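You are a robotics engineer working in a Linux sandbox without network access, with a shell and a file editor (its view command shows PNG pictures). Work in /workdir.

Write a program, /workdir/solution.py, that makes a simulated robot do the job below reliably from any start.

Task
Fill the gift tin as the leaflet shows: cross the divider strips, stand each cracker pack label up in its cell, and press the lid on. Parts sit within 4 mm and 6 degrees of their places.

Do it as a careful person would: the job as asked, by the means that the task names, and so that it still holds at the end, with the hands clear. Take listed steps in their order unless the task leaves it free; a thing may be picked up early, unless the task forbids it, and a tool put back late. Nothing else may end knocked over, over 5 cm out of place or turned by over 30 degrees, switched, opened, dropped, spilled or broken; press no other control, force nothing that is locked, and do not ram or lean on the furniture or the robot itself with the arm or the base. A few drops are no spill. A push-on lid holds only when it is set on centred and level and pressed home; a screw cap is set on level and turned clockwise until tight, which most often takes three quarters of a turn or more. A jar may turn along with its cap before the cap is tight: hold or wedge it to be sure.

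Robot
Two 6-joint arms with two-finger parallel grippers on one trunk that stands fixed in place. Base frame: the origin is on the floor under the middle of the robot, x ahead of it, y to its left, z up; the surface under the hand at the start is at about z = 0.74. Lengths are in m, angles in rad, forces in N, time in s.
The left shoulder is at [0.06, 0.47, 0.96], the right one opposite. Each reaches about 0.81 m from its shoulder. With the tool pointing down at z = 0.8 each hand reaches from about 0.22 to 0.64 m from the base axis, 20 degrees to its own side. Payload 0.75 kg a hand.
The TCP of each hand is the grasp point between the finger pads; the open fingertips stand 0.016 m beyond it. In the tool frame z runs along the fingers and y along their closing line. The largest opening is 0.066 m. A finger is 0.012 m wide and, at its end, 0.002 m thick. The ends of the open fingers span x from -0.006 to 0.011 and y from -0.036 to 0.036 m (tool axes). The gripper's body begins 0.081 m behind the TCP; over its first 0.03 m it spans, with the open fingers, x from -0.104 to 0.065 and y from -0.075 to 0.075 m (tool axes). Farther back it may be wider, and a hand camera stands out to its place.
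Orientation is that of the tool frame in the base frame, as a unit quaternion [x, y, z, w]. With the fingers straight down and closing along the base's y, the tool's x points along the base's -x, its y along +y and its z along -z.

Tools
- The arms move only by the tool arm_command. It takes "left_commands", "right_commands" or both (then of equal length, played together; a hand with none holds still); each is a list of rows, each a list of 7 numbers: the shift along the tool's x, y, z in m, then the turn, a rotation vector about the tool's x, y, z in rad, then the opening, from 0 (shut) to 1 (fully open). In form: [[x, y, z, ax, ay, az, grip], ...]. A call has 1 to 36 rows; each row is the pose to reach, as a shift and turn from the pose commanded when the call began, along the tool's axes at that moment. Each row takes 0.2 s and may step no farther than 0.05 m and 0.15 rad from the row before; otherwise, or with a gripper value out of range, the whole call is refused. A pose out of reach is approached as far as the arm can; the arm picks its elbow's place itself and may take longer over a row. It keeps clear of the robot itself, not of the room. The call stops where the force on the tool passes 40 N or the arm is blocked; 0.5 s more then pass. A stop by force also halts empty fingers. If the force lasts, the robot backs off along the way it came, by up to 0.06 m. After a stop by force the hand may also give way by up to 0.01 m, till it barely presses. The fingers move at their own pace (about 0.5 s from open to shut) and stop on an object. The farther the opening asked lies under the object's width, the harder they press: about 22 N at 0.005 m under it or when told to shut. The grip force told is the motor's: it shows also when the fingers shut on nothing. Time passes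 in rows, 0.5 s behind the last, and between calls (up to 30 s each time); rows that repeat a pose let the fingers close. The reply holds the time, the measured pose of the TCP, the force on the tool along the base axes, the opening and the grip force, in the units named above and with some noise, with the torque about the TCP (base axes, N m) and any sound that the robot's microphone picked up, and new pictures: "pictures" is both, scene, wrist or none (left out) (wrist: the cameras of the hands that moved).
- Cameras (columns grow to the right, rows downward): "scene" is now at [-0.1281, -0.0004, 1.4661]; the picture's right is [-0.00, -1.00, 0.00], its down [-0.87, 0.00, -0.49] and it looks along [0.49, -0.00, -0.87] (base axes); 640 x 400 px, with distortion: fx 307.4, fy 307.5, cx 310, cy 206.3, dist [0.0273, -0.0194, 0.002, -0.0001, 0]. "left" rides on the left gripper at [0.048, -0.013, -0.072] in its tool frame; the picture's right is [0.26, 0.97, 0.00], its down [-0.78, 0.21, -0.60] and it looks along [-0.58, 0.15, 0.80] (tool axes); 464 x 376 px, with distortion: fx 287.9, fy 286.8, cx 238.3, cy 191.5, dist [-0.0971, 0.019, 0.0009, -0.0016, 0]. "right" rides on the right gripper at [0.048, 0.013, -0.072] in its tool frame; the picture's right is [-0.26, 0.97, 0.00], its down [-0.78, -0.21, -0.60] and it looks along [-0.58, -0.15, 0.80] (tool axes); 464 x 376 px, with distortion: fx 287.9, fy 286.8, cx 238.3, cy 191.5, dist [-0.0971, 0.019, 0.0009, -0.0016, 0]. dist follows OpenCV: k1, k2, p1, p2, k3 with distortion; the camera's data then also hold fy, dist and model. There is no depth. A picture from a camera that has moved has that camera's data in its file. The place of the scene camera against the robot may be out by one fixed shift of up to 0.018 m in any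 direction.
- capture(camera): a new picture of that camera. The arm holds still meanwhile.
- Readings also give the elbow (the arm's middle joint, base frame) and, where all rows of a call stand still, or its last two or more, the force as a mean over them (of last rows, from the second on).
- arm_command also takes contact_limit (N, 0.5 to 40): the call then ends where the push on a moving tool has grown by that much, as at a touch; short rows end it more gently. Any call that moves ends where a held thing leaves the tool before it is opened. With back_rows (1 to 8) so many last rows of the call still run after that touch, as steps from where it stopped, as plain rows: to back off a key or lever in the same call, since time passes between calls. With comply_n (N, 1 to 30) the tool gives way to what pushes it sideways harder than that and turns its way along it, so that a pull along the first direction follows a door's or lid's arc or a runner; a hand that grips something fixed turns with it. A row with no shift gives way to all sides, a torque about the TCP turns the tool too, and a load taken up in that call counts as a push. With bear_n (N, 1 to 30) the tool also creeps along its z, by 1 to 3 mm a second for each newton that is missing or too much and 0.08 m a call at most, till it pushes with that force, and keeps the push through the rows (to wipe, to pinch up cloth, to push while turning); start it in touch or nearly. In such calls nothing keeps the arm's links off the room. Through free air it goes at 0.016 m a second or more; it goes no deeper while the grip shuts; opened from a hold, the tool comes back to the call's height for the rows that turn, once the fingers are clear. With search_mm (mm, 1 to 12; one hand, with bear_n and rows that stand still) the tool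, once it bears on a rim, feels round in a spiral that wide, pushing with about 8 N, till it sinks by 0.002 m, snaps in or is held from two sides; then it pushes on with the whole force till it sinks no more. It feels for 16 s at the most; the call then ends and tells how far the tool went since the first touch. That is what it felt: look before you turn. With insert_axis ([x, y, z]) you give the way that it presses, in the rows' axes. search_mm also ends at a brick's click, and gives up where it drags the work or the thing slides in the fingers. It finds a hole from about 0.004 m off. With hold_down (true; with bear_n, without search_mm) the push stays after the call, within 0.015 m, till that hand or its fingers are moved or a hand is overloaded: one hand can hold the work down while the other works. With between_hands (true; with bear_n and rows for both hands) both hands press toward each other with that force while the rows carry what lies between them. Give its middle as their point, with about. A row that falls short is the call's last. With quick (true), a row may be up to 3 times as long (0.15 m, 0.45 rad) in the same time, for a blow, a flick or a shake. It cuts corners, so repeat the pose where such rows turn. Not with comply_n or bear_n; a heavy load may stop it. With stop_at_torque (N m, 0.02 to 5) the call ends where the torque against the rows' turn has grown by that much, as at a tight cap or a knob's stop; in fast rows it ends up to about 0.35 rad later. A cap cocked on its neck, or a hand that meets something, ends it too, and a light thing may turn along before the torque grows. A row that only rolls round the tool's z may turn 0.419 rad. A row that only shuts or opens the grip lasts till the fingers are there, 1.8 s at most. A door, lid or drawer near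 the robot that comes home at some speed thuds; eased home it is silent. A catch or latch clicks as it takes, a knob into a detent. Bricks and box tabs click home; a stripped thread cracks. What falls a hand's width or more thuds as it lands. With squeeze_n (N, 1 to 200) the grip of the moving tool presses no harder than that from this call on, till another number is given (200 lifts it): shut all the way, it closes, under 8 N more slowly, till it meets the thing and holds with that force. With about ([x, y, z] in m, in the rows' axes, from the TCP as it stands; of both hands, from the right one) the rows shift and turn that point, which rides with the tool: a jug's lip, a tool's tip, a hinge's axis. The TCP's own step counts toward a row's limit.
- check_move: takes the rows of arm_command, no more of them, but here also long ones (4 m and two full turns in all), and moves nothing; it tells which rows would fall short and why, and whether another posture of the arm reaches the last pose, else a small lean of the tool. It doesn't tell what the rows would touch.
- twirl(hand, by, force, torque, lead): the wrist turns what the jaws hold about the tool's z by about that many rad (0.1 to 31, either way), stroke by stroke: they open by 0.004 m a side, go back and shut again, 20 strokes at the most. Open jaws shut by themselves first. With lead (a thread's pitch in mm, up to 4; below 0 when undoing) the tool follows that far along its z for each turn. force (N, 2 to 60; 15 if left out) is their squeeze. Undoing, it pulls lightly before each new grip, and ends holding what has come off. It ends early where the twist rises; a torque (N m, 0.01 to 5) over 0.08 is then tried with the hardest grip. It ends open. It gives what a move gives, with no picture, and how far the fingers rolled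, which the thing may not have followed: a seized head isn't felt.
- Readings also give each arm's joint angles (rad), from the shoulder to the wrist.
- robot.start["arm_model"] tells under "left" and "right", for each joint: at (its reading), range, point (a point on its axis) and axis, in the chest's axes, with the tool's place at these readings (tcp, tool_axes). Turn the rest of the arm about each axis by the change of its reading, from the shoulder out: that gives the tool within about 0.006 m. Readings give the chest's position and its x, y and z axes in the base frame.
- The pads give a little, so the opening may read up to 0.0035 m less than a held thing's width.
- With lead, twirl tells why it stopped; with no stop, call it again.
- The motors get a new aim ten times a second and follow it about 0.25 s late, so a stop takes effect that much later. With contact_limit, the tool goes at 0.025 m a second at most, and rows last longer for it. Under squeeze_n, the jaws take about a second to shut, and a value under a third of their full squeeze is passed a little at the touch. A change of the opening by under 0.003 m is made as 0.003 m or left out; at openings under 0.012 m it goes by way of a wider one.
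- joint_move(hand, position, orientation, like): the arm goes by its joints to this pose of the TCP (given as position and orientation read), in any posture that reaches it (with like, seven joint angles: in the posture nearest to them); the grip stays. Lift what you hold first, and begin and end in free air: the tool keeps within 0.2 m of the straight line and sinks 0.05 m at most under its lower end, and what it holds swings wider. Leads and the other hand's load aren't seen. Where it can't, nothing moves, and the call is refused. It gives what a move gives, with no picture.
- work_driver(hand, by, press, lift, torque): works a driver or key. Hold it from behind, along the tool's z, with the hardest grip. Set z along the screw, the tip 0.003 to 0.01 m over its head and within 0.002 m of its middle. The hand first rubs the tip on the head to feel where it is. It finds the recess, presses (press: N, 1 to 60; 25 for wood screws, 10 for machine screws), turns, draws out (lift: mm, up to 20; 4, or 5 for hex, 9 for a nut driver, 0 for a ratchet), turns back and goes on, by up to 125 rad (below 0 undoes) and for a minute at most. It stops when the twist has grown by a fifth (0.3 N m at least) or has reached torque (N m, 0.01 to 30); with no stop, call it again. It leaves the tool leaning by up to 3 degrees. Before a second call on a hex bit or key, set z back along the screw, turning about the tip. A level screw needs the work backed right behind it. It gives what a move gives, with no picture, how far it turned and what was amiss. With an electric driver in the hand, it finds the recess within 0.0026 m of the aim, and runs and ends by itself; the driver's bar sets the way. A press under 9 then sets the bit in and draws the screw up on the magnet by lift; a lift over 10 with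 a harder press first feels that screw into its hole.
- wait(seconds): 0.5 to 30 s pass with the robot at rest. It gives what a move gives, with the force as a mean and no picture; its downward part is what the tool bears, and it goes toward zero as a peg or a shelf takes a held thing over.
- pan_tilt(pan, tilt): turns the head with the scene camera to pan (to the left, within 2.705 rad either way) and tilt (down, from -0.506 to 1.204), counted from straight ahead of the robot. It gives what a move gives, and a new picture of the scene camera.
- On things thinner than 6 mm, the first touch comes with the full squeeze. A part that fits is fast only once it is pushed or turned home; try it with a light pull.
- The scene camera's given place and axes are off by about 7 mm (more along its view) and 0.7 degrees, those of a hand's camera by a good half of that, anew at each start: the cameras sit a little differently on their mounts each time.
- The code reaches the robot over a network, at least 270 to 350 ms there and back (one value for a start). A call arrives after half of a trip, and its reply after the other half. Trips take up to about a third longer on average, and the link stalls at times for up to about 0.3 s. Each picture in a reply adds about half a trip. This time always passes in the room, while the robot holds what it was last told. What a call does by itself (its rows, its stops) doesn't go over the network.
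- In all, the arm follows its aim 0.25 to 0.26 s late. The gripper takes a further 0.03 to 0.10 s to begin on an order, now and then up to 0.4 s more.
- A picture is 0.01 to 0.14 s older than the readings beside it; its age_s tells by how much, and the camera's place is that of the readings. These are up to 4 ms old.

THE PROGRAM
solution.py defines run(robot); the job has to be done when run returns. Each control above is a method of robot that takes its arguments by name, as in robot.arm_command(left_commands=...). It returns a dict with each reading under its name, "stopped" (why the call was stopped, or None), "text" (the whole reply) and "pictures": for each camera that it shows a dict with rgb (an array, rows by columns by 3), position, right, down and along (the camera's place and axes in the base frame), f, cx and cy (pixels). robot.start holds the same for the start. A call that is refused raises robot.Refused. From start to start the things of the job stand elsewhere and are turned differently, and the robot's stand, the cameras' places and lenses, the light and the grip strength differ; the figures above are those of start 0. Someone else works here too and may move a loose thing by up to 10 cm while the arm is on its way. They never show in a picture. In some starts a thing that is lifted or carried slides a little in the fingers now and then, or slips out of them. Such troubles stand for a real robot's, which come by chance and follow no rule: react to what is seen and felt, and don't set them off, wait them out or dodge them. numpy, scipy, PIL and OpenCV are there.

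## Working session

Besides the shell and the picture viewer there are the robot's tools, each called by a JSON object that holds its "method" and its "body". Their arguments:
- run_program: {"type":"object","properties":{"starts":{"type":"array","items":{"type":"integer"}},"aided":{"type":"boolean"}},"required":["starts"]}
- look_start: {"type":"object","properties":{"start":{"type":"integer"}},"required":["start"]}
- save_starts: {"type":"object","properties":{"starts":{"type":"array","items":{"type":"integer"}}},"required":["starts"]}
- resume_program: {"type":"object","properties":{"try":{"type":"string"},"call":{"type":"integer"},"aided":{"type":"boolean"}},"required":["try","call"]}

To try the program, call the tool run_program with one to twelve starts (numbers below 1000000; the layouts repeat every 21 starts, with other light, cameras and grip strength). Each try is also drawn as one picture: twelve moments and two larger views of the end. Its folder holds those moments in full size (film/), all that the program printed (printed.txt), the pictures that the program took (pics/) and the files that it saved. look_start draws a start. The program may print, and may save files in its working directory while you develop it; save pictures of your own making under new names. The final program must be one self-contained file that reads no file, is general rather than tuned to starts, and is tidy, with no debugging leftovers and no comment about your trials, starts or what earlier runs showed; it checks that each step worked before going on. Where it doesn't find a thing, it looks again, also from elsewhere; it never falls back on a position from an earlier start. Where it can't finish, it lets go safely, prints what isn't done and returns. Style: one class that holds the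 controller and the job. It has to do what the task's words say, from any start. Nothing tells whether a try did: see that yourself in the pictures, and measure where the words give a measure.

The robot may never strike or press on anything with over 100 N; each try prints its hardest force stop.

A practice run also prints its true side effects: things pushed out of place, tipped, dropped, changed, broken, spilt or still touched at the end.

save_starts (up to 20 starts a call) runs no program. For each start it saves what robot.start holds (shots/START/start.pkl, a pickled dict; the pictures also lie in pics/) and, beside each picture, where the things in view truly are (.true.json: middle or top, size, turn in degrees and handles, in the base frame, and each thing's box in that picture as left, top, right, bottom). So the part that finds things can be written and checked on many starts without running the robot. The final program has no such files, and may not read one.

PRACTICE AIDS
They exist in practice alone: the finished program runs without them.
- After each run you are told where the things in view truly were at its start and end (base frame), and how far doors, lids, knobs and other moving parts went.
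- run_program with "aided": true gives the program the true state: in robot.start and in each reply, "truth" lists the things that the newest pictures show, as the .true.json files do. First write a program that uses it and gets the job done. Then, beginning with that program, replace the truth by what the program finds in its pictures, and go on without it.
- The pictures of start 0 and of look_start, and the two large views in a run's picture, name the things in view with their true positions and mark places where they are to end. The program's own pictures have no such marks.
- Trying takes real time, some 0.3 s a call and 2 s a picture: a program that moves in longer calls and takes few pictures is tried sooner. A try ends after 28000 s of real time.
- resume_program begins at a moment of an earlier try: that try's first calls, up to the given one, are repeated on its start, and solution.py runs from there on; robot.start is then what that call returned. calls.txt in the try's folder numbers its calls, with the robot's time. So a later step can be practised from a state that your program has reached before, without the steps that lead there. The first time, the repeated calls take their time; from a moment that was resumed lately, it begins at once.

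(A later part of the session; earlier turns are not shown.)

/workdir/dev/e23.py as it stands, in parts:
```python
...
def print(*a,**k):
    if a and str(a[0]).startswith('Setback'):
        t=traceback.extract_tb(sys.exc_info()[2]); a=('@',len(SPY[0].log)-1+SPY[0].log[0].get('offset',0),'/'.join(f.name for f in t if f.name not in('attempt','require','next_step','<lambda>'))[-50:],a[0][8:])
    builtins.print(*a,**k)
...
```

{"method": "run_program", "body": {"starts": [525,526,531,533,534,537,538,539,545,548,550,557]}}

```text
start 525: the program ran to its end; ended at 1526 s after 500 calls; force stops 0; side effects: none; picture: runs/055_start525/film.png
truly, at the start (base frame, m): gift tin middle [0.523, 0.014, 0.772], turned -88.0 degrees; divider strip middle [0.521, -0.118, 0.765], turned -2.0 degrees; divider strip middle [0.52, -0.152, 0.765], turned -2.0 degrees; divider strip middle [0.519, -0.186, 0.765], turned -2.0 degrees; divider strip middle [0.518, -0.22, 0.765], turned -2.0 degrees; seaweed cracker pack middle [0.294, 0.079, 0.767], turned 13.0 degrees; soy cracker pack middle [0.354, 0.173, 0.767], turned 73.0 degrees; soy cracker pack middle [0.353, 0.442, 0.767], turned 82.0 degrees; soy cracker pack middle [0.378, 0.025, 0.767], turned -82.0 degrees; seaweed cracker pack middle [0.298, 0.286, 0.767], turned -118.0 degrees; shrimp cracker pack middle [0.72, 0.401, 0.767], turned 162.0 degrees; seaweed cracker pack middle [0.552, 0.174, 0.767], turned 128.0 degrees; seaweed cracker pack middle [0.678, 0.287, 0.767], turned 52.0 degrees; soy cracker pack middle [0.439, 0.199, 0.767], turned 114.0 degrees; tin lid middle [0.387, -0.365, 0.794], turned -115.0 degrees; strip rack middle [0.519, -0.169, 0.749], turned -92.0 degrees
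truly, at the end (base frame, m): gift tin middle [0.295, 0.004, 0.772], turned -91.0 degrees; tin lid middle [0.295, 0.004, 0.799], turned -91.0 degrees; lid block middle [0.387, -0.365, 0.77], turned -115.0 degrees; thumb nut middle [0.48, 0.662, 0.817], turned -90.0 degrees; scorched heating bar middle [0.53, 0.505, 0.758], turned 0.0 degrees; bar rest middle [0.53, 0.505, 0.746], turned 0.0 degrees; new heating bar middle [0.48, 0.78, 0.801], turned -90.0 degrees
Setback: the left arm was stopped.
Setback: a soy pack isn't where it was.
The tin is filled and closed.

start 526: the program ran to its end; ended at 1470 s after 474 calls; force stops 0; side effects: none; picture: runs/055_start526/film.png
truly, at the start (base frame, m): gift tin middle [0.515, 0.04, 0.772], turned -89.0 degrees; divider strip middle [0.544, -0.11, 0.765], turned 2.0 degrees; divider strip middle [0.546, -0.144, 0.765], turned 2.0 degrees; divider strip middle [0.547, -0.178, 0.765], turned 2.0 degrees; divider strip middle [0.549, -0.212, 0.765], turned 2.0 degrees; seaweed cracker pack middle [0.653, -0.056, 0.767], turned 89.0 degrees; soy cracker pack middle [0.416, 0.275, 0.767], turned 15.0 degrees; soy cracker pack middle [0.634, 0.273, 0.767], turned 88.0 degrees; soy cracker pack middle [0.35, 0.15, 0.767], turned -107.0 degrees; seaweed cracker pack middle [0.546, 0.376, 0.767], turned -170.0 degrees; shrimp cracker pack middle [0.556, 0.292, 0.767], turned -139.0 degrees; seaweed cracker pack middle [0.563, 0.182, 0.767], turned -69.0 degrees; seaweed cracker pack middle [0.478, 0.194, 0.767], turned -167.0 degrees; soy cracker pack middle [0.654, 0.357, 0.767], turned -47.0 degrees; tin lid middle [0.427, -0.349, 0.794], turned -87.0 degrees; scorched heating bar middle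 [0.53, 0.505, 0.758], turned 0.0 degrees
truly, at the end (base frame, m): gift tin middle [0.291, 0.002, 0.772], turned -90.0 degrees; tin lid middle [0.291, 0.002, 0.799], turned -90.0 degrees; lid block middle [0.427, -0.349, 0.77], turned -87.0 degrees; thumb nut middle [0.48, 0.662, 0.817], turned -90.0 degrees; scorched heating bar middle [0.53, 0.505, 0.758], turned 0.0 degrees; bar rest middle [0.53, 0.505, 0.746], turned 0.0 degrees; new heating bar middle [0.48, 0.78, 0.801], turned -90.0 degrees
Setback: a soy pack isn't where it was.
The tin is filled and closed.

start 531: the program ran to its end; ended at 1303 s after 429 calls; force stops 0; side effects: none; picture: runs/055_start531/film.png
truly, at the start (base frame, m): gift tin middle [0.509, 0.008, 0.772], turned -91.0 degrees; divider strip middle [0.406, -0.123, 0.765], turned 8.0 degrees; divider strip middle [0.411, -0.157, 0.765], turned 8.0 degrees; divider strip middle [0.415, -0.19, 0.765], turned 8.0 degrees; divider strip middle [0.42, -0.224, 0.765], turned 8.0 degrees; seaweed cracker pack middle [0.442, 0.276, 0.767], turned -76.0 degrees; soy cracker pack middle [0.681, 0.336, 0.767], turned 6.0 degrees; soy cracker pack middle [0.438, 0.197, 0.767], turned 74.0 degrees; soy cracker pack middle [0.534, 0.159, 0.767], turned 44.0 degrees; seaweed cracker pack middle [0.546, 0.389, 0.767], turned 71.0 degrees; shrimp cracker pack middle [0.46, 0.398, 0.767], turned -131.0 degrees; seaweed cracker pack middle [0.301, -0.016, 0.767], turned 11.0 degrees; seaweed cracker pack middle [0.551, 0.299, 0.767], turned 176.0 degrees; soy cracker pack middle [0.231, 0.293, 0.767], turned -10.0 degrees; tin lid middle [0.437, -0.369, 0.794], turned -102.0 degrees; strip rack middle [0.413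, -0.173, 0.749], turned -82.0 degrees
truly, at the end (base frame, m): gift tin middle [0.294, 0.016, 0.772], turned -90.0 degrees; tin lid middle [0.294, 0.015, 0.8], turned -90.0 degrees; lid block middle [0.437, -0.369, 0.77], turned -102.0 degrees; thumb nut middle [0.48, 0.662, 0.817], turned -90.0 degrees; scorched heating bar middle [0.53, 0.505, 0.758], turned 0.0 degrees; bar rest middle [0.53, 0.505, 0.746], turned 0.0 degrees; new heating bar middle [0.48, 0.78, 0.801], turned -90.0 degrees; strip rack middle [0.413, -0.173, 0.749], turned -82.0 degrees
The tin is filled and closed.

start 533: the program ran to its end; ended at 1422 s after 473 calls; force stops 0; side effects: none; picture: runs/055_start533/film.png
truly, at the start (base frame, m): gift tin middle [0.518, -0.082, 0.772], turned -85.0 degrees; divider strip middle [0.548, -0.207, 0.765], turned -2.0 degrees; divider strip middle [0.547, -0.241, 0.765], turned -2.0 degrees; divider strip middle [0.546, -0.275, 0.765], turned -2.0 degrees; divider strip middle [0.544, -0.309, 0.765], turned -2.0 degrees; seaweed cracker pack middle [0.458, 0.262, 0.767], turned 169.0 degrees; soy cracker pack middle [0.358, 0.161, 0.767], turned 128.0 degrees; soy cracker pack middle [0.292, 0.279, 0.767], turned 122.0 degrees; soy cracker pack middle [0.359, 0.03, 0.767], turned 116.0 degrees; seaweed cracker pack middle [0.473, 0.065, 0.767], turned 91.0 degrees; shrimp cracker pack middle [0.508, 0.159, 0.767], turned 144.0 degrees; seaweed cracker pack middle [0.589, 0.143, 0.767], turned -2.0 degrees; seaweed cracker pack middle [0.703, 0.25, 0.767], turned -22.0 degrees; soy cracker pack middle [0.613, 0.247, 0.767], turned -143.0 degrees; tin lid middle [0.403, -0.434, 0.794], turned -94.0 degrees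; scorched heating bar middle [0.53, 0.405, 0.758], turned 0.0 degrees
truly, at the end (base frame, m): gift tin middle [0.303, 0.005, 0.772], turned -90.0 degrees; tin lid middle [0.303, 0.005, 0.799], turned -90.0 degrees; lid block middle [0.403, -0.434, 0.77], turned -94.0 degrees; thumb nut middle [0.48, 0.562, 0.817], turned -90.0 degrees; new heating bar middle [0.48, 0.68, 0.801], turned -90.0 degrees; scorched heating bar middle [0.53, 0.405, 0.758], turned 0.0 degrees; bar rest middle [0.53, 0.405, 0.746], turned 0.0 degrees; press bar middle [0.599, 0.68, 0.908], turned to 100.0 degrees (shut 0.0, open 100.0); strip rack middle [0.546, -0.258, 0.749], turned -92.0 degrees
truly, parts that move: press bar turns from 0 (shut) to 100 (open) degrees: 100 at the start, 100 to 100 on the way, 100 at the end
The tin is filled and closed.

start 534: the program ran to its end; ended at 1482 s after 482 calls; force stops 0; side effects: none; picture: runs/055_start534/film.png
truly, at the start (base frame, m): gift tin middle [0.51, -0.07, 0.772], turned -90.0 degrees; divider strip middle [0.564, -0.191, 0.765], turned -1.0 degrees; divider strip middle [0.563, -0.225, 0.765], turned -1.0 degrees; divider strip middle [0.563, -0.259, 0.765], turned -1.0 degrees; divider strip middle [0.562, -0.293, 0.765], turned -1.0 degrees; seaweed cracker pack middle [0.366, -0.255, 0.767], turned -13.0 degrees; soy cracker pack middle [0.331, 0.167, 0.767], turned 52.0 degrees; soy cracker pack middle [0.694, 0.215, 0.767], turned 43.0 degrees; soy cracker pack middle [0.294, 0.008, 0.767], turned -77.0 degrees; seaweed cracker pack middle [0.374, 0.077, 0.767], turned -8.0 degrees; shrimp cracker pack middle [0.452, 0.261, 0.767], turned -138.0 degrees; seaweed cracker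 pack middle [0.626, 0.104, 0.767], turned 125.0 degrees; seaweed cracker pack middle [0.545, 0.099, 0.767], turned 174.0 degrees; soy cracker pack middle [0.585, 0.214, 0.767], turned -178.0 degrees; tin lid middle [0.571, -0.433, 0.794], turned -87.0 degrees; strip rack middle [0.563, -0.242, 0.749], turned -91.0 degrees
truly, at the end (base frame, m): gift tin middle [0.307, 0.003, 0.772], turned -90.0 degrees; tin lid middle [0.307, 0.003, 0.799], turned 0.0 degrees; thumb nut middle [0.48, 0.562, 0.817], turned -90.0 degrees; new heating bar middle [0.48, 0.68, 0.801], turned -90.0 degrees; scorched heating bar middle [0.53, 0.405, 0.758], turned 0.0 degrees; bar rest middle [0.53, 0.405, 0.746], turned 0.0 degrees; lid block middle [0.571, -0.433, 0.77], turned -87.0 degrees; press bar middle [0.599, 0.68, 0.908], turned to 100.0 degrees (shut 0.0, open 100.0)
truly, parts that move: press bar turns from 0 (shut) to 100 (open) degrees: 100 at the start, 100 to 100 on the way, 100 at the end
The tin is filled and closed.

start 537: the program ran to its end; ended at 1359 s after 453 calls; force stops 0; side effects: none; picture: runs/055_start537/film.png
truly, at the start (base frame, m): gift tin middle [0.534, 0.096, 0.772], turned -90.0 degrees; divider strip middle [0.478, -0.098, 0.765], turned -9.0 degrees; divider strip middle [0.472, -0.131, 0.765], turned -9.0 degrees; divider strip middle [0.467, -0.165, 0.765], turned -9.0 degrees; divider strip middle [0.461, -0.198, 0.765], turned -9.0 degrees; seaweed cracker pack middle [0.317, 0.357, 0.767], turned 4.0 degrees; soy cracker pack middle [0.556, 0.442, 0.767], turned -95.0 degrees; soy cracker pack middle [0.394, 0.381, 0.767], turned -8.0 degrees; soy cracker pack middle [0.576, 0.257, 0.767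], turned -120.0 degrees; seaweed cracker pack middle [0.314, 0.027, 0.767], turned -131.0 degrees; shrimp cracker pack middle [0.301, 0.153, 0.767], turned 13.0 degrees; seaweed cracker pack middle [0.612, -0.115, 0.767], turned -8.0 degrees; seaweed cracker pack middle [0.295, 0.453, 0.767], turned 78.0 degrees; soy cracker pack middle [0.601, 0.342, 0.767], turned 12.0 degrees; tin lid middle [0.58, -0.339, 0.794], turned -93.0 degrees; strip rack middle [0.469, -0.148, 0.749], turned -99.0 degrees
truly, at the end (base frame, m): gift tin middle [0.285, 0.013, 0.772], turned -90.0 degrees; tin lid middle [0.285, 0.013, 0.799], turned 0.0 degrees; thumb nut middle [0.48, 0.712, 0.817], turned -90.0 degrees; scorched heating bar middle [0.53, 0.555, 0.758], turned 0.0 degrees; bar rest middle [0.53, 0.555, 0.746], turned 0.0 degrees; lid block middle [0.58, -0.339, 0.77], turned -93.0 degrees
The tin is filled and closed.

start 538: the program ran to its end; ended at 1412 s after 465 calls; force stops 0; side effects: none; picture: runs/055_start538/film.png
truly, at the start (base frame, m): gift tin middle [0.467, 0.017, 0.772], turned -88.0 degrees; divider strip middle [0.506, -0.122, 0.765], turned 0.0 degrees; divider strip middle [0.506, -0.156, 0.765], turned 0.0 degrees; divider strip middle [0.506, -0.19, 0.765], turned 0.0 degrees; divider strip middle [0.506, -0.224, 0.765], turned 0.0 degrees; seaweed cracker pack middle [0.569, 0.248, 0.767], turned -2.0 degrees; soy cracker pack middle [0.726, 0.283, 0.767], turned 79.0 degrees; soy cracker pack middle [0.38, 0.422, 0.767], turned -30.0 degrees; soy cracker pack middle [0.24, 0.081, 0.767], turned 91.0 degrees; seaweed cracker pack middle [0.469, 0.183, 0.767], turned -19.0 degrees; shrimp cracker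 pack middle [0.511, 0.377, 0.767], turned 44.0 degrees; seaweed cracker pack middle [0.364, 0.247, 0.767], turned 49.0 degrees; seaweed cracker pack middle [0.479, 0.272, 0.767], turned 104.0 degrees; soy cracker pack middle [0.627, 0.388, 0.767], turned 173.0 degrees; tin lid middle [0.39, -0.347, 0.794], turned -88.0 degrees; strip rack middle [0.506, -0.173, 0.749], turned -90.0 degrees
truly, at the end (base frame, m): gift tin middle [0.296, 0.004, 0.772], turned -90.0 degrees; tin lid middle [0.296, 0.004, 0.799], turned -90.0 degrees; lid block middle [0.39, -0.347, 0.77], turned -88.0 degrees; thumb nut middle [0.48, 0.662, 0.817], turned -90.0 degrees; scorched heating bar middle [0.53, 0.505, 0.758], turned 0.0 degrees; bar rest middle [0.53, 0.505, 0.746], turned 0.0 degrees; new heating bar middle [0.48, 0.78, 0.801], turned -90.0 degrees
The tin is filled and closed.

start 539: the program ran to its end; ended at 1418 s after 464 calls; force stops 0; side effects: none; picture: runs/055_start539/film.png
truly, at the start (base frame, m): gift tin middle [0.51, -0.081, 0.772], turned 81.0 degrees; divider strip middle [0.466, -0.23, 0.765], turned 9.0 degrees; divider strip middle [0.472, -0.264, 0.765], turned 9.0 degrees; divider strip middle [0.478, -0.298, 0.765], turned 9.0 degrees; divider strip middle [0.483, -0.331, 0.765], turned 9.0 degrees; seaweed cracker pack middle [0.572, 0.273, 0.767], turned 82.0 degrees; soy cracker pack middle [0.478, 0.154, 0.767], turned 87.0 degrees; soy cracker pack middle [0.708, 0.165, 0.767], turned -156.0 degrees; soy cracker pack middle [0.351, -0.134, 0.767], turned -24.0 degrees; seaweed cracker pack middle [0.381, 0.279, 0.767], turned -121.0 degrees; shrimp cracker pack middle [0.342, 0.15, 0.767], turned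 108.0 degrees; seaweed cracker pack middle [0.56, 0.08, 0.767], turned 124.0 degrees; seaweed cracker pack middle [0.436, 0.07, 0.767], turned -100.0 degrees; soy cracker pack middle [0.612, 0.17, 0.767], turned -146.0 degrees; tin lid middle [0.513, -0.466, 0.794], turned -83.0 degrees; strip rack middle [0.475, -0.281, 0.749], turned -81.0 degrees
truly, at the end (base frame, m): gift tin middle [0.298, 0.012, 0.772], turned 89.0 degrees; tin lid middle [0.298, 0.012, 0.799], turned -1.0 degrees; thumb nut middle [0.48, 0.562, 0.817], turned -90.0 degrees; lid block middle [0.513, -0.466, 0.77], turned -83.0 degrees; new heating bar middle [0.48, 0.68, 0.801], turned -90.0 degrees; scorched heating bar middle [0.53, 0.405, 0.758], turned 0.0 degrees; bar rest middle [0.53, 0.405, 0.746], turned 0.0 degrees; press bar middle [0.599, 0.68, 0.908], turned to 100.0 degrees (shut 0.0, open 100.0); strip rack middle [0.475, -0.281, 0.749], turned -81.0 degrees
truly, parts that move: press bar turns from 0 (shut) to 100 (open) degrees: 100 at the start, 100 to 100 on the way, 100 at the end
The tin is filled and closed.

start 545: the program ran to its end; ended at 1663 s after 552 calls; force stops 1, the hardest at 40 N; side effects: none; picture: runs/055_start545/film.png
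truly, at the start (base frame, m): gift tin middle [0.496, -0.064, 0.772], turned 88.0 degrees; divider strip middle [0.48, -0.249, 0.765], turned -18.0 degrees; divider strip middle [0.469, -0.282, 0.765], turned -18.0 degrees; divider strip middle [0.459, -0.314, 0.765], turned -18.0 degrees; divider strip middle [0.449, -0.346, 0.765], turned -18.0 degrees; seaweed cracker pack middle [0.653, 0.014, 0.767], turned 80.0 degrees; soy cracker pack middle [0.339, -0.023, 0.767], turned -77.0 degrees; soy cracker pack middle [0.299, 0.106, 0.767], turned 37.0 degrees; soy cracker pack middle [0.333, -0.211, 0.767], turned 86.0 degrees; seaweed cracker pack middle [0.47, 0.088, 0.767], turned 158.0 degrees; shrimp cracker pack middle [0.425, 0.194, 0.767], turned 175.0 degrees; seaweed cracker pack middle [0.736, 0.254, 0.767], turned 162.0 degrees; seaweed cracker pack middle [0.562, 0.085, 0.767], turned -136.0 degrees; soy cracker pack middle [0.475, 0.328, 0.767], turned 105.0 degrees; tin lid middle [0.569, -0.489, 0.794], turned -89.0 degrees; strip rack middle [0.464, -0.298, 0.749], turned -108.0 degrees
truly, at the end (base frame, m): gift tin middle [0.301, 0.01, 0.772], turned 89.0 degrees; tin lid middle [0.301, 0.009, 0.8], turned -1.0 degrees; thumb nut middle [0.48, 0.562, 0.817], turned -90.0 degrees; new heating bar middle [0.48, 0.68, 0.801], turned -90.0 degrees; scorched heating bar middle [0.53, 0.405, 0.758], turned 0.0 degrees; strip rack middle [0.464, -0.298, 0.749], turned -108.0 degrees; bar rest middle [0.53, 0.405, 0.746], turned 0.0 degrees; lid block middle [0.569, -0.489, 0.77], turned -89.0 degrees; press bar middle [0.599, 0.68, 0.908], turned to 100.0 degrees (shut 0.0, open 100.0)
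truly, parts that move: press bar turns from 0 (shut) to 100 (open) degrees: 100 at the start, 100 to 100 on the way, 100 at the end
Setback: the left arm was stopped.
The tin is filled and closed.

start 548: the program ran to its end; ended at 1381 s after 458 calls; force stops 0; side effects: none; picture: runs/055_start548/film.png
truly, at the start (base frame, m): gift tin middle [0.484, 0.036, 0.772], turned -90.0 degrees; divider strip middle [0.502, -0.088, 0.765], turned 2.0 degrees; divider strip middle [0.503, -0.122, 0.765], turned 2.0 degrees; divider strip middle [0.504, -0.156, 0.765], turned 2.0 degrees; divider strip middle [0.505, -0.19, 0.765], turned 2.0 degrees; seaweed cracker pack middle [0.456, 0.184, 0.767], turned -112.0 degrees; soy cracker pack middle [0.708, 0.364, 0.767], turned 105.0 degrees; soy cracker pack middle [0.472, 0.326, 0.767], turned 49.0 degrees; soy cracker pack middle [0.658, 0.177, 0.767], turned -7.0 degrees; seaweed cracker pack middle [0.311, 0.073, 0.767], turned -179.0 degrees; shrimp cracker pack middle [0.609, 0.356, 0.767], turned 104.0 degrees; seaweed cracker pack middle [0.572, 0.182, 0.767], turned -167.0 degrees; seaweed cracker pack middle [0.643, 0.281, 0.767], turned -175.0 degrees; soy cracker pack middle [0.365, 0.238, 0.767], turned 138.0 degrees; tin lid middle [0.517, -0.34, 0.794], turned -82.0 degrees; strip rack middle [0.503, -0.139, 0.749], turned -88.0 degrees
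truly, at the end (base frame, m): gift tin middle [0.294, 0.013, 0.772], turned -90.0 degrees; tin lid middle [0.294, 0.013, 0.799], turned 0.0 degrees; thumb nut middle [0.48, 0.662, 0.817], turned -90.0 degrees; scorched heating bar middle [0.53, 0.505, 0.758], turned 0.0 degrees; lid block middle [0.517, -0.34, 0.77], turned -82.0 degrees; bar rest middle [0.53, 0.505, 0.746], turned 0.0 degrees; new heating bar middle [0.48, 0.78, 0.801], turned -90.0 degrees
The tin is filled and closed.

start 550: the program ran to its end; ended at 1509 s after 493 calls; force stops 0; side effects: none; picture: runs/055_start550/film.png
truly, at the start (base frame, m): gift tin middle [0.555, -0.091, 0.772], turned -89.0 degrees; divider strip middle [0.557, -0.22, 0.765], turned 1.0 degrees; divider strip middle [0.558, -0.254, 0.765], turned 1.0 degrees; divider strip middle [0.559, -0.288, 0.765], turned 1.0 degrees; divider strip middle [0.56, -0.322, 0.765], turned 1.0 degrees; seaweed cracker pack middle [0.224, -0.001, 0.767], turned -74.0 degrees; soy cracker pack middle [0.271, 0.289, 0.767], turned -143.0 degrees; soy cracker pack middle [0.414, 0.092, 0.767], turned -52.0 degrees; soy cracker pack middle [0.496, 0.074, 0.767], turned -12.0 degrees; seaweed cracker pack middle [0.374, 0.182, 0.767], turned -163.0 degrees; shrimp cracker pack middle [0.524, 0.313, 0.767], turned 69.0 degrees; seaweed cracker pack middle [0.576, 0.088, 0.767], turned 153.0 degrees; seaweed cracker pack middle [0.533, 0.195, 0.767], turned 176.0 degrees; soy cracker pack middle [0.711, 0.193, 0.767], turned -9.0 degrees; tin lid middle [0.489, -0.478, 0.794], turned -100.0 degrees; scorched heating bar middle [0.53, 0.405, 0.758], turned 0.0 degrees
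truly, at the end (base frame, m): gift tin middle [0.303, 0.008, 0.772], turned -92.0 degrees; tin lid middle [0.303, 0.008, 0.799], turned -92.0 degrees; thumb nut middle [0.48, 0.562, 0.817], turned -90.0 degrees; lid block middle [0.489, -0.478, 0.77], turned -100.0 degrees; new heating bar middle [0.48, 0.68, 0.801], turned -90.0 degrees; scorched heating bar middle [0.53, 0.405, 0.758], turned 0.0 degrees; bar rest middle [0.53, 0.405, 0.746], turned 0.0 degrees; press bar middle [0.599, 0.68, 0.908], turned to 100.0 degrees (shut 0.0, open 100.0); strip rack middle [0.559, -0.271, 0.749], turned -89.0 degrees
truly, parts that move: press bar turns from 0 (shut) to 100 (open) degrees: 100 at the start, 100 to 100 on the way, 100 at the end
The tin is filled and closed.

start 557: the program ran to its end; ended at 1503 s after 481 calls; force stops 0; side effects: none; picture: runs/055_start557/film.png
truly, at the start (base frame, m): gift tin middle [0.603, -0.132, 0.772], turned -95.0 degrees; divider strip middle [0.606, -0.268, 0.765], turned 2.0 degrees; divider strip middle [0.607, -0.302, 0.765], turned 2.0 degrees; divider strip middle [0.608, -0.336, 0.765], turned 2.0 degrees; divider strip middle [0.61, -0.37, 0.765], turned 2.0 degrees; seaweed cracker pack middle [0.415, -0.21, 0.767], turned -6.0 degrees; soy cracker pack middle [0.333, 0.178, 0.767], turned -81.0 degrees; soy cracker pack middle [0.704, 0.218, 0.767], turned 121.0 degrees; soy cracker pack middle [0.582, 0.246, 0.767], turned -7.0 degrees; seaweed cracker pack middle [0.609, 0.159, 0.767], turned -44.0 degrees; shrimp cracker pack middle [0.444, 0.206, 0.767], turned -153.0 degrees; seaweed cracker pack middle [0.413, -0.065, 0.767], turned -129.0 degrees; seaweed cracker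 pack middle [0.627, 0.078, 0.767], turned -169.0 degrees; soy cracker pack middle [0.286, -0.065, 0.767], turned -66.0 degrees; tin lid middle [0.541, -0.495, 0.794], turned -87.0 degrees
truly, at the end (base frame, m): gift tin middle [0.293, 0.004, 0.772], turned -91.0 degrees; tin lid middle [0.293, 0.004, 0.799], turned -1.0 degrees; thumb nut middle [0.53, 0.512, 0.817], turned -90.0 degrees; lid block middle [0.541, -0.495, 0.77], turned -87.0 degrees; new heating bar middle [0.53, 0.63, 0.801], turned -90.0 degrees; press bar middle [0.649, 0.63, 0.908], turned to 100.0 degrees (shut 0.0, open 100.0); scorched heating bar middle [0.58, 0.355, 0.758], turned 0.0 degrees; bar rest middle [0.58, 0.355, 0.746], turned 0.0 degrees
truly, parts that move: press bar turns from 0 (shut) to 100 (open) degrees: 100 at the start, 100 to 100 on the way, 100 at the end
The tin is filled and closed.
```

```bash
cd /workdir; python3 dev/verify.py '055_*'; cp tmp/a.png tmp/v055.png; cat > dev/around.py <<'E'
# around.py RUN: the pictures and calls around each setback
import glob,os,sys
for run in sys.argv[1:]:
    calls=[l.split() for l in open(f'/workdir/runs/{run}/calls.txt')]
    caps=[c for c in calls if c[3] in('capture','pan_tilt')]
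    F=sorted(f for f in os.listdir(f'/workdir/runs/{run}/pics') if f.endswith('png') and not f.startswith('000'))
    for i,(c,f) in enumerate(zip(caps,F)):
        if 'scene' in f and i>1:
            print(run,[(x[0],y[:-4]) for x,y in zip(caps[i-4:i+1],F[i-4:i+1])])
            a=int(caps[i-1][0]); print('   ',' '.join(f'{calls[k][3][:3]}{float(calls[k][1])-float(calls[k-1][1]):.1f}' for k in range(a,int(c[0]))))
E
python3 dev/around.py 055_start545 055_start525
```

```text
start525 513_left.png tin fit 0.89 pack offsets mm [0.5 0.4 1.1 0.3 1.2 0.4 0.7 0.3 0.9]
start526 472_left.png tin fit 0.82 pack offsets mm [1.  0.8 0.9 0.9 0.6 0.9 0.6 1.2 0.5]
start531 430_left.png tin fit 0.88 pack offsets mm [0.8 1.  nan 0.5 1.1 0.4 0.5 0.9 0.7]
start533 478_left.png tin fit 0.95 pack offsets mm [0.8 0.6 0.8 1.1 1.3 0.6 0.3 0.8 0.3]
start534 480_left.png tin fit 0.96 pack offsets mm [1.8 0.3 0.6 0.7 0.1 0.5 1.1 0.6 0.6]
start537 462_left.png tin fit 0.89 pack offsets mm [0.4 0.8 0.8 0.4 1.4 0.6 0.8 0.8 1.2]
start538 462_left.png tin fit 0.91 pack offsets mm [1.2 0.9 1.2 0.6 1.2 0.8 0.2 0.4 1.1]
start539 464_left.png tin fit 0.85 pack offsets mm [1.  0.3 0.5 0.9 0.8 1.3 0.7 0.5 0.7]
start545 550_left.png tin fit 0.85 pack offsets mm [nan 1.  0.7 0.6 0.7 1.6 1.9 1.  1. ]
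start548 462_left.png tin fit 0.99 pack offsets mm [1.1 1.6 1.2 0.9 1.1 1.9 0.7 0.4 0.5]
start550 494_left.png tin fit 0.86 pack offsets mm [0.4 1.  1.7 1.1 0.6 1.  1.  0.7 0.9]
start557 480_left.png tin fit 0.94 pack offsets mm [0.4 0.5 2.9 1.  0.7 0.5 0.3 1.  0.5]
055_start545 [('299', '349_left'), ('308', '359_left'), ('312', '363_left'), ('315', '366_left'), ('332', '384_scene')]
    arm3.4 arm2.4 arm2.5 arm2.4 arm2.5 arm3.3 arm3.6 arm6.7 arm6.3 arm3.0 arm3.5 arm2.4 arm2.3 arm4.9 arm6.1 joi1.0 cap0.4
055_start525 [('316', '366_left'), ('324', '375_left'), ('328', '379_left'), ('330', '381_left'), ('339', '391_scene')]
    arm3.3 arm2.5 arm3.5 arm3.7 arm2.3 arm1.9 arm5.3 joi1.1 cap0.3
055_start525 [('402', '457_left'), ('414', '469_left'), ('417', '472_left'), ('419', '474_left'), ('422', '477_scene')]
    arm3.5 arm4.3 cap0.3
```

View /workdir/tmp/v055.png

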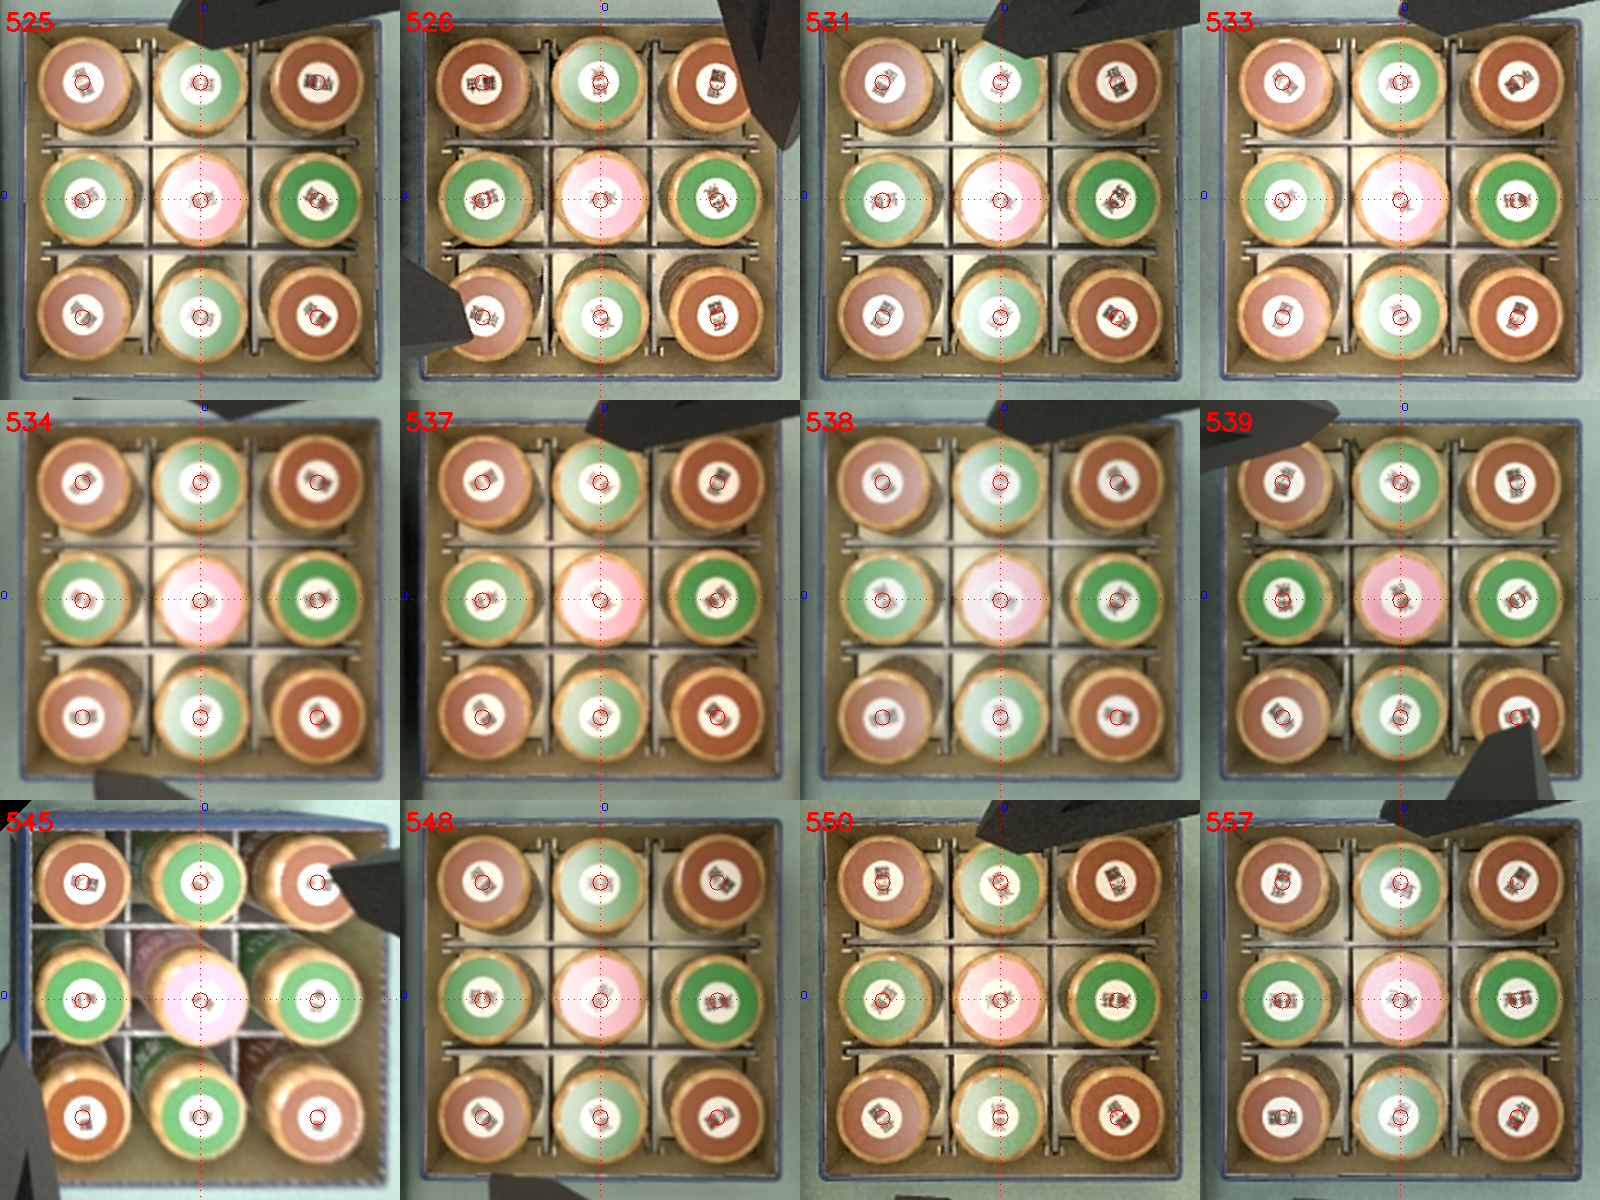

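```bash
cd /workdir; cmp solution.py bak/final_054.py && echo same; ls; ls runs 2>/dev/null | tail -30; cat dev/pp.py | head -40
```

```text
same
bak
dev
mk.sh
pics
rs.sh
runs
shots
solution.py
src
start0
tmp
051_start428
051_start429
051_start430
051_start440
052_start422
053_start424
054_start506
054_start507
054_start508
054_start509
054_start511
054_start514
054_start515
054_start519
054_start520
054_start521
054_start522
054_start523
055_start525
055_start526
055_start531
055_start533
055_start534
055_start537
055_start538
055_start539
055_start545
055_start548
055_start550
055_start557
exec(open('/workdir/dev/lib.py').read())
ims=[]
for a in sys.argv[2:]:
    f=glob.glob(f'/workdir/runs/{sys.argv[1]}/pics/{a}_*.png')[0]; im=np.array(Image.open(f).convert('RGB'))
    if im.shape[1]>464: im=im[:376,88:552].copy()
    cv2.putText(im,f.split('/')[-1][:-4],(4,16),0,.55,(255,0,0),2); ims.append(im)
sheet(ims,4)
```

```bash
cd /workdir; ls runs/055_start545; cat runs/055_start545/printed.txt; sed -n 305,345p runs/055_start545/calls.txt | cut -c1-260; ls runs/055_start545/pics | grep png | tail -60 | tr '\n' ' '
```

```text
calls.txt
film
film.png
pics
printed.txt
solution.py
Setback: the left arm was stopped.
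The tin is filled and closed.
305 930.4 s arm_command
306 933.8 s arm_command
307 937.1 s arm_command
308 937.5 s capture
309 944.5 s arm_command
310 948.4 s arm_command
311 949.4 s joint_move
312 949.8 s capture
313 952.5 s arm_command
314 955.9 s arm_command
315 956.2 s capture
316 959.6 s arm_command
317 962.0 s arm_command
318 964.5 s arm_command
319 966.9 s arm_command
320 969.4 s arm_command
321 972.7 s arm_command
322 976.3 s arm_command
323 983.0 s arm_command
324 989.3 s arm_command
325 992.3 s arm_command
326 995.8 s arm_command
327 998.2 s arm_command
328 1000.5 s arm_command
329 1005.4 s arm_command
330 1011.5 s arm_command
331 1012.5 s joint_move
332 1012.9 s capture
333 1019.7 s arm_command
334 1020.1 s capture
335 1027.2 s arm_command
336 1029.2 s arm_command
337 1029.5 s capture
338 1035.8 s arm_command
339 1043.8 s arm_command
340 1044.2 s capture
341 1047.1 s arm_command
342 1050.1 s arm_command
343 1053.0 s arm_command
344 1056.3 s arm_command
345 1058.0 s arm_command
223_left.png 230_right.png 253_left.png 256_right.png 267_left.png 274_right.png 291_left.png 294_left.png 296_left.png 303_left.png 315_left.png 317_left.png 322_left.png 327_left.png 339_left.png 342_left.png 344_left.png 349_left.png 359_left.png 363_left.png 366_left.png 384_scene.png 386_right.png 389_right.png 392_left.png 400_left.png 405_left.png 408_left.png 421_left.png 424_left.png 426_left.png 432_left.png 441_left.png 446_left.png 448_left.png 453_left.png 467_left.png 470_left.png 475_right.png 477_right.png 482_right.png 493_right.png 499_left.png 501_left.png 506_left.png 517_left.png 520_left.png 522_left.png 530_left.png 544_left.png 547_left.png 550_left.png 554_right.png 558_right.png 566_left.png 569_left.png 575_left.png 590_left.png 598_left.png 611_left.png 
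```

```bash
cd /workdir; python3 dev/pp.py 055_start545 339 344 349 359 363 366 384 386 389 392 400 405; ls -la tmp/a.png
```

```text
-rw-r--r-- 1 agent agent 2760295 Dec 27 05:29 tmp/a.png
```

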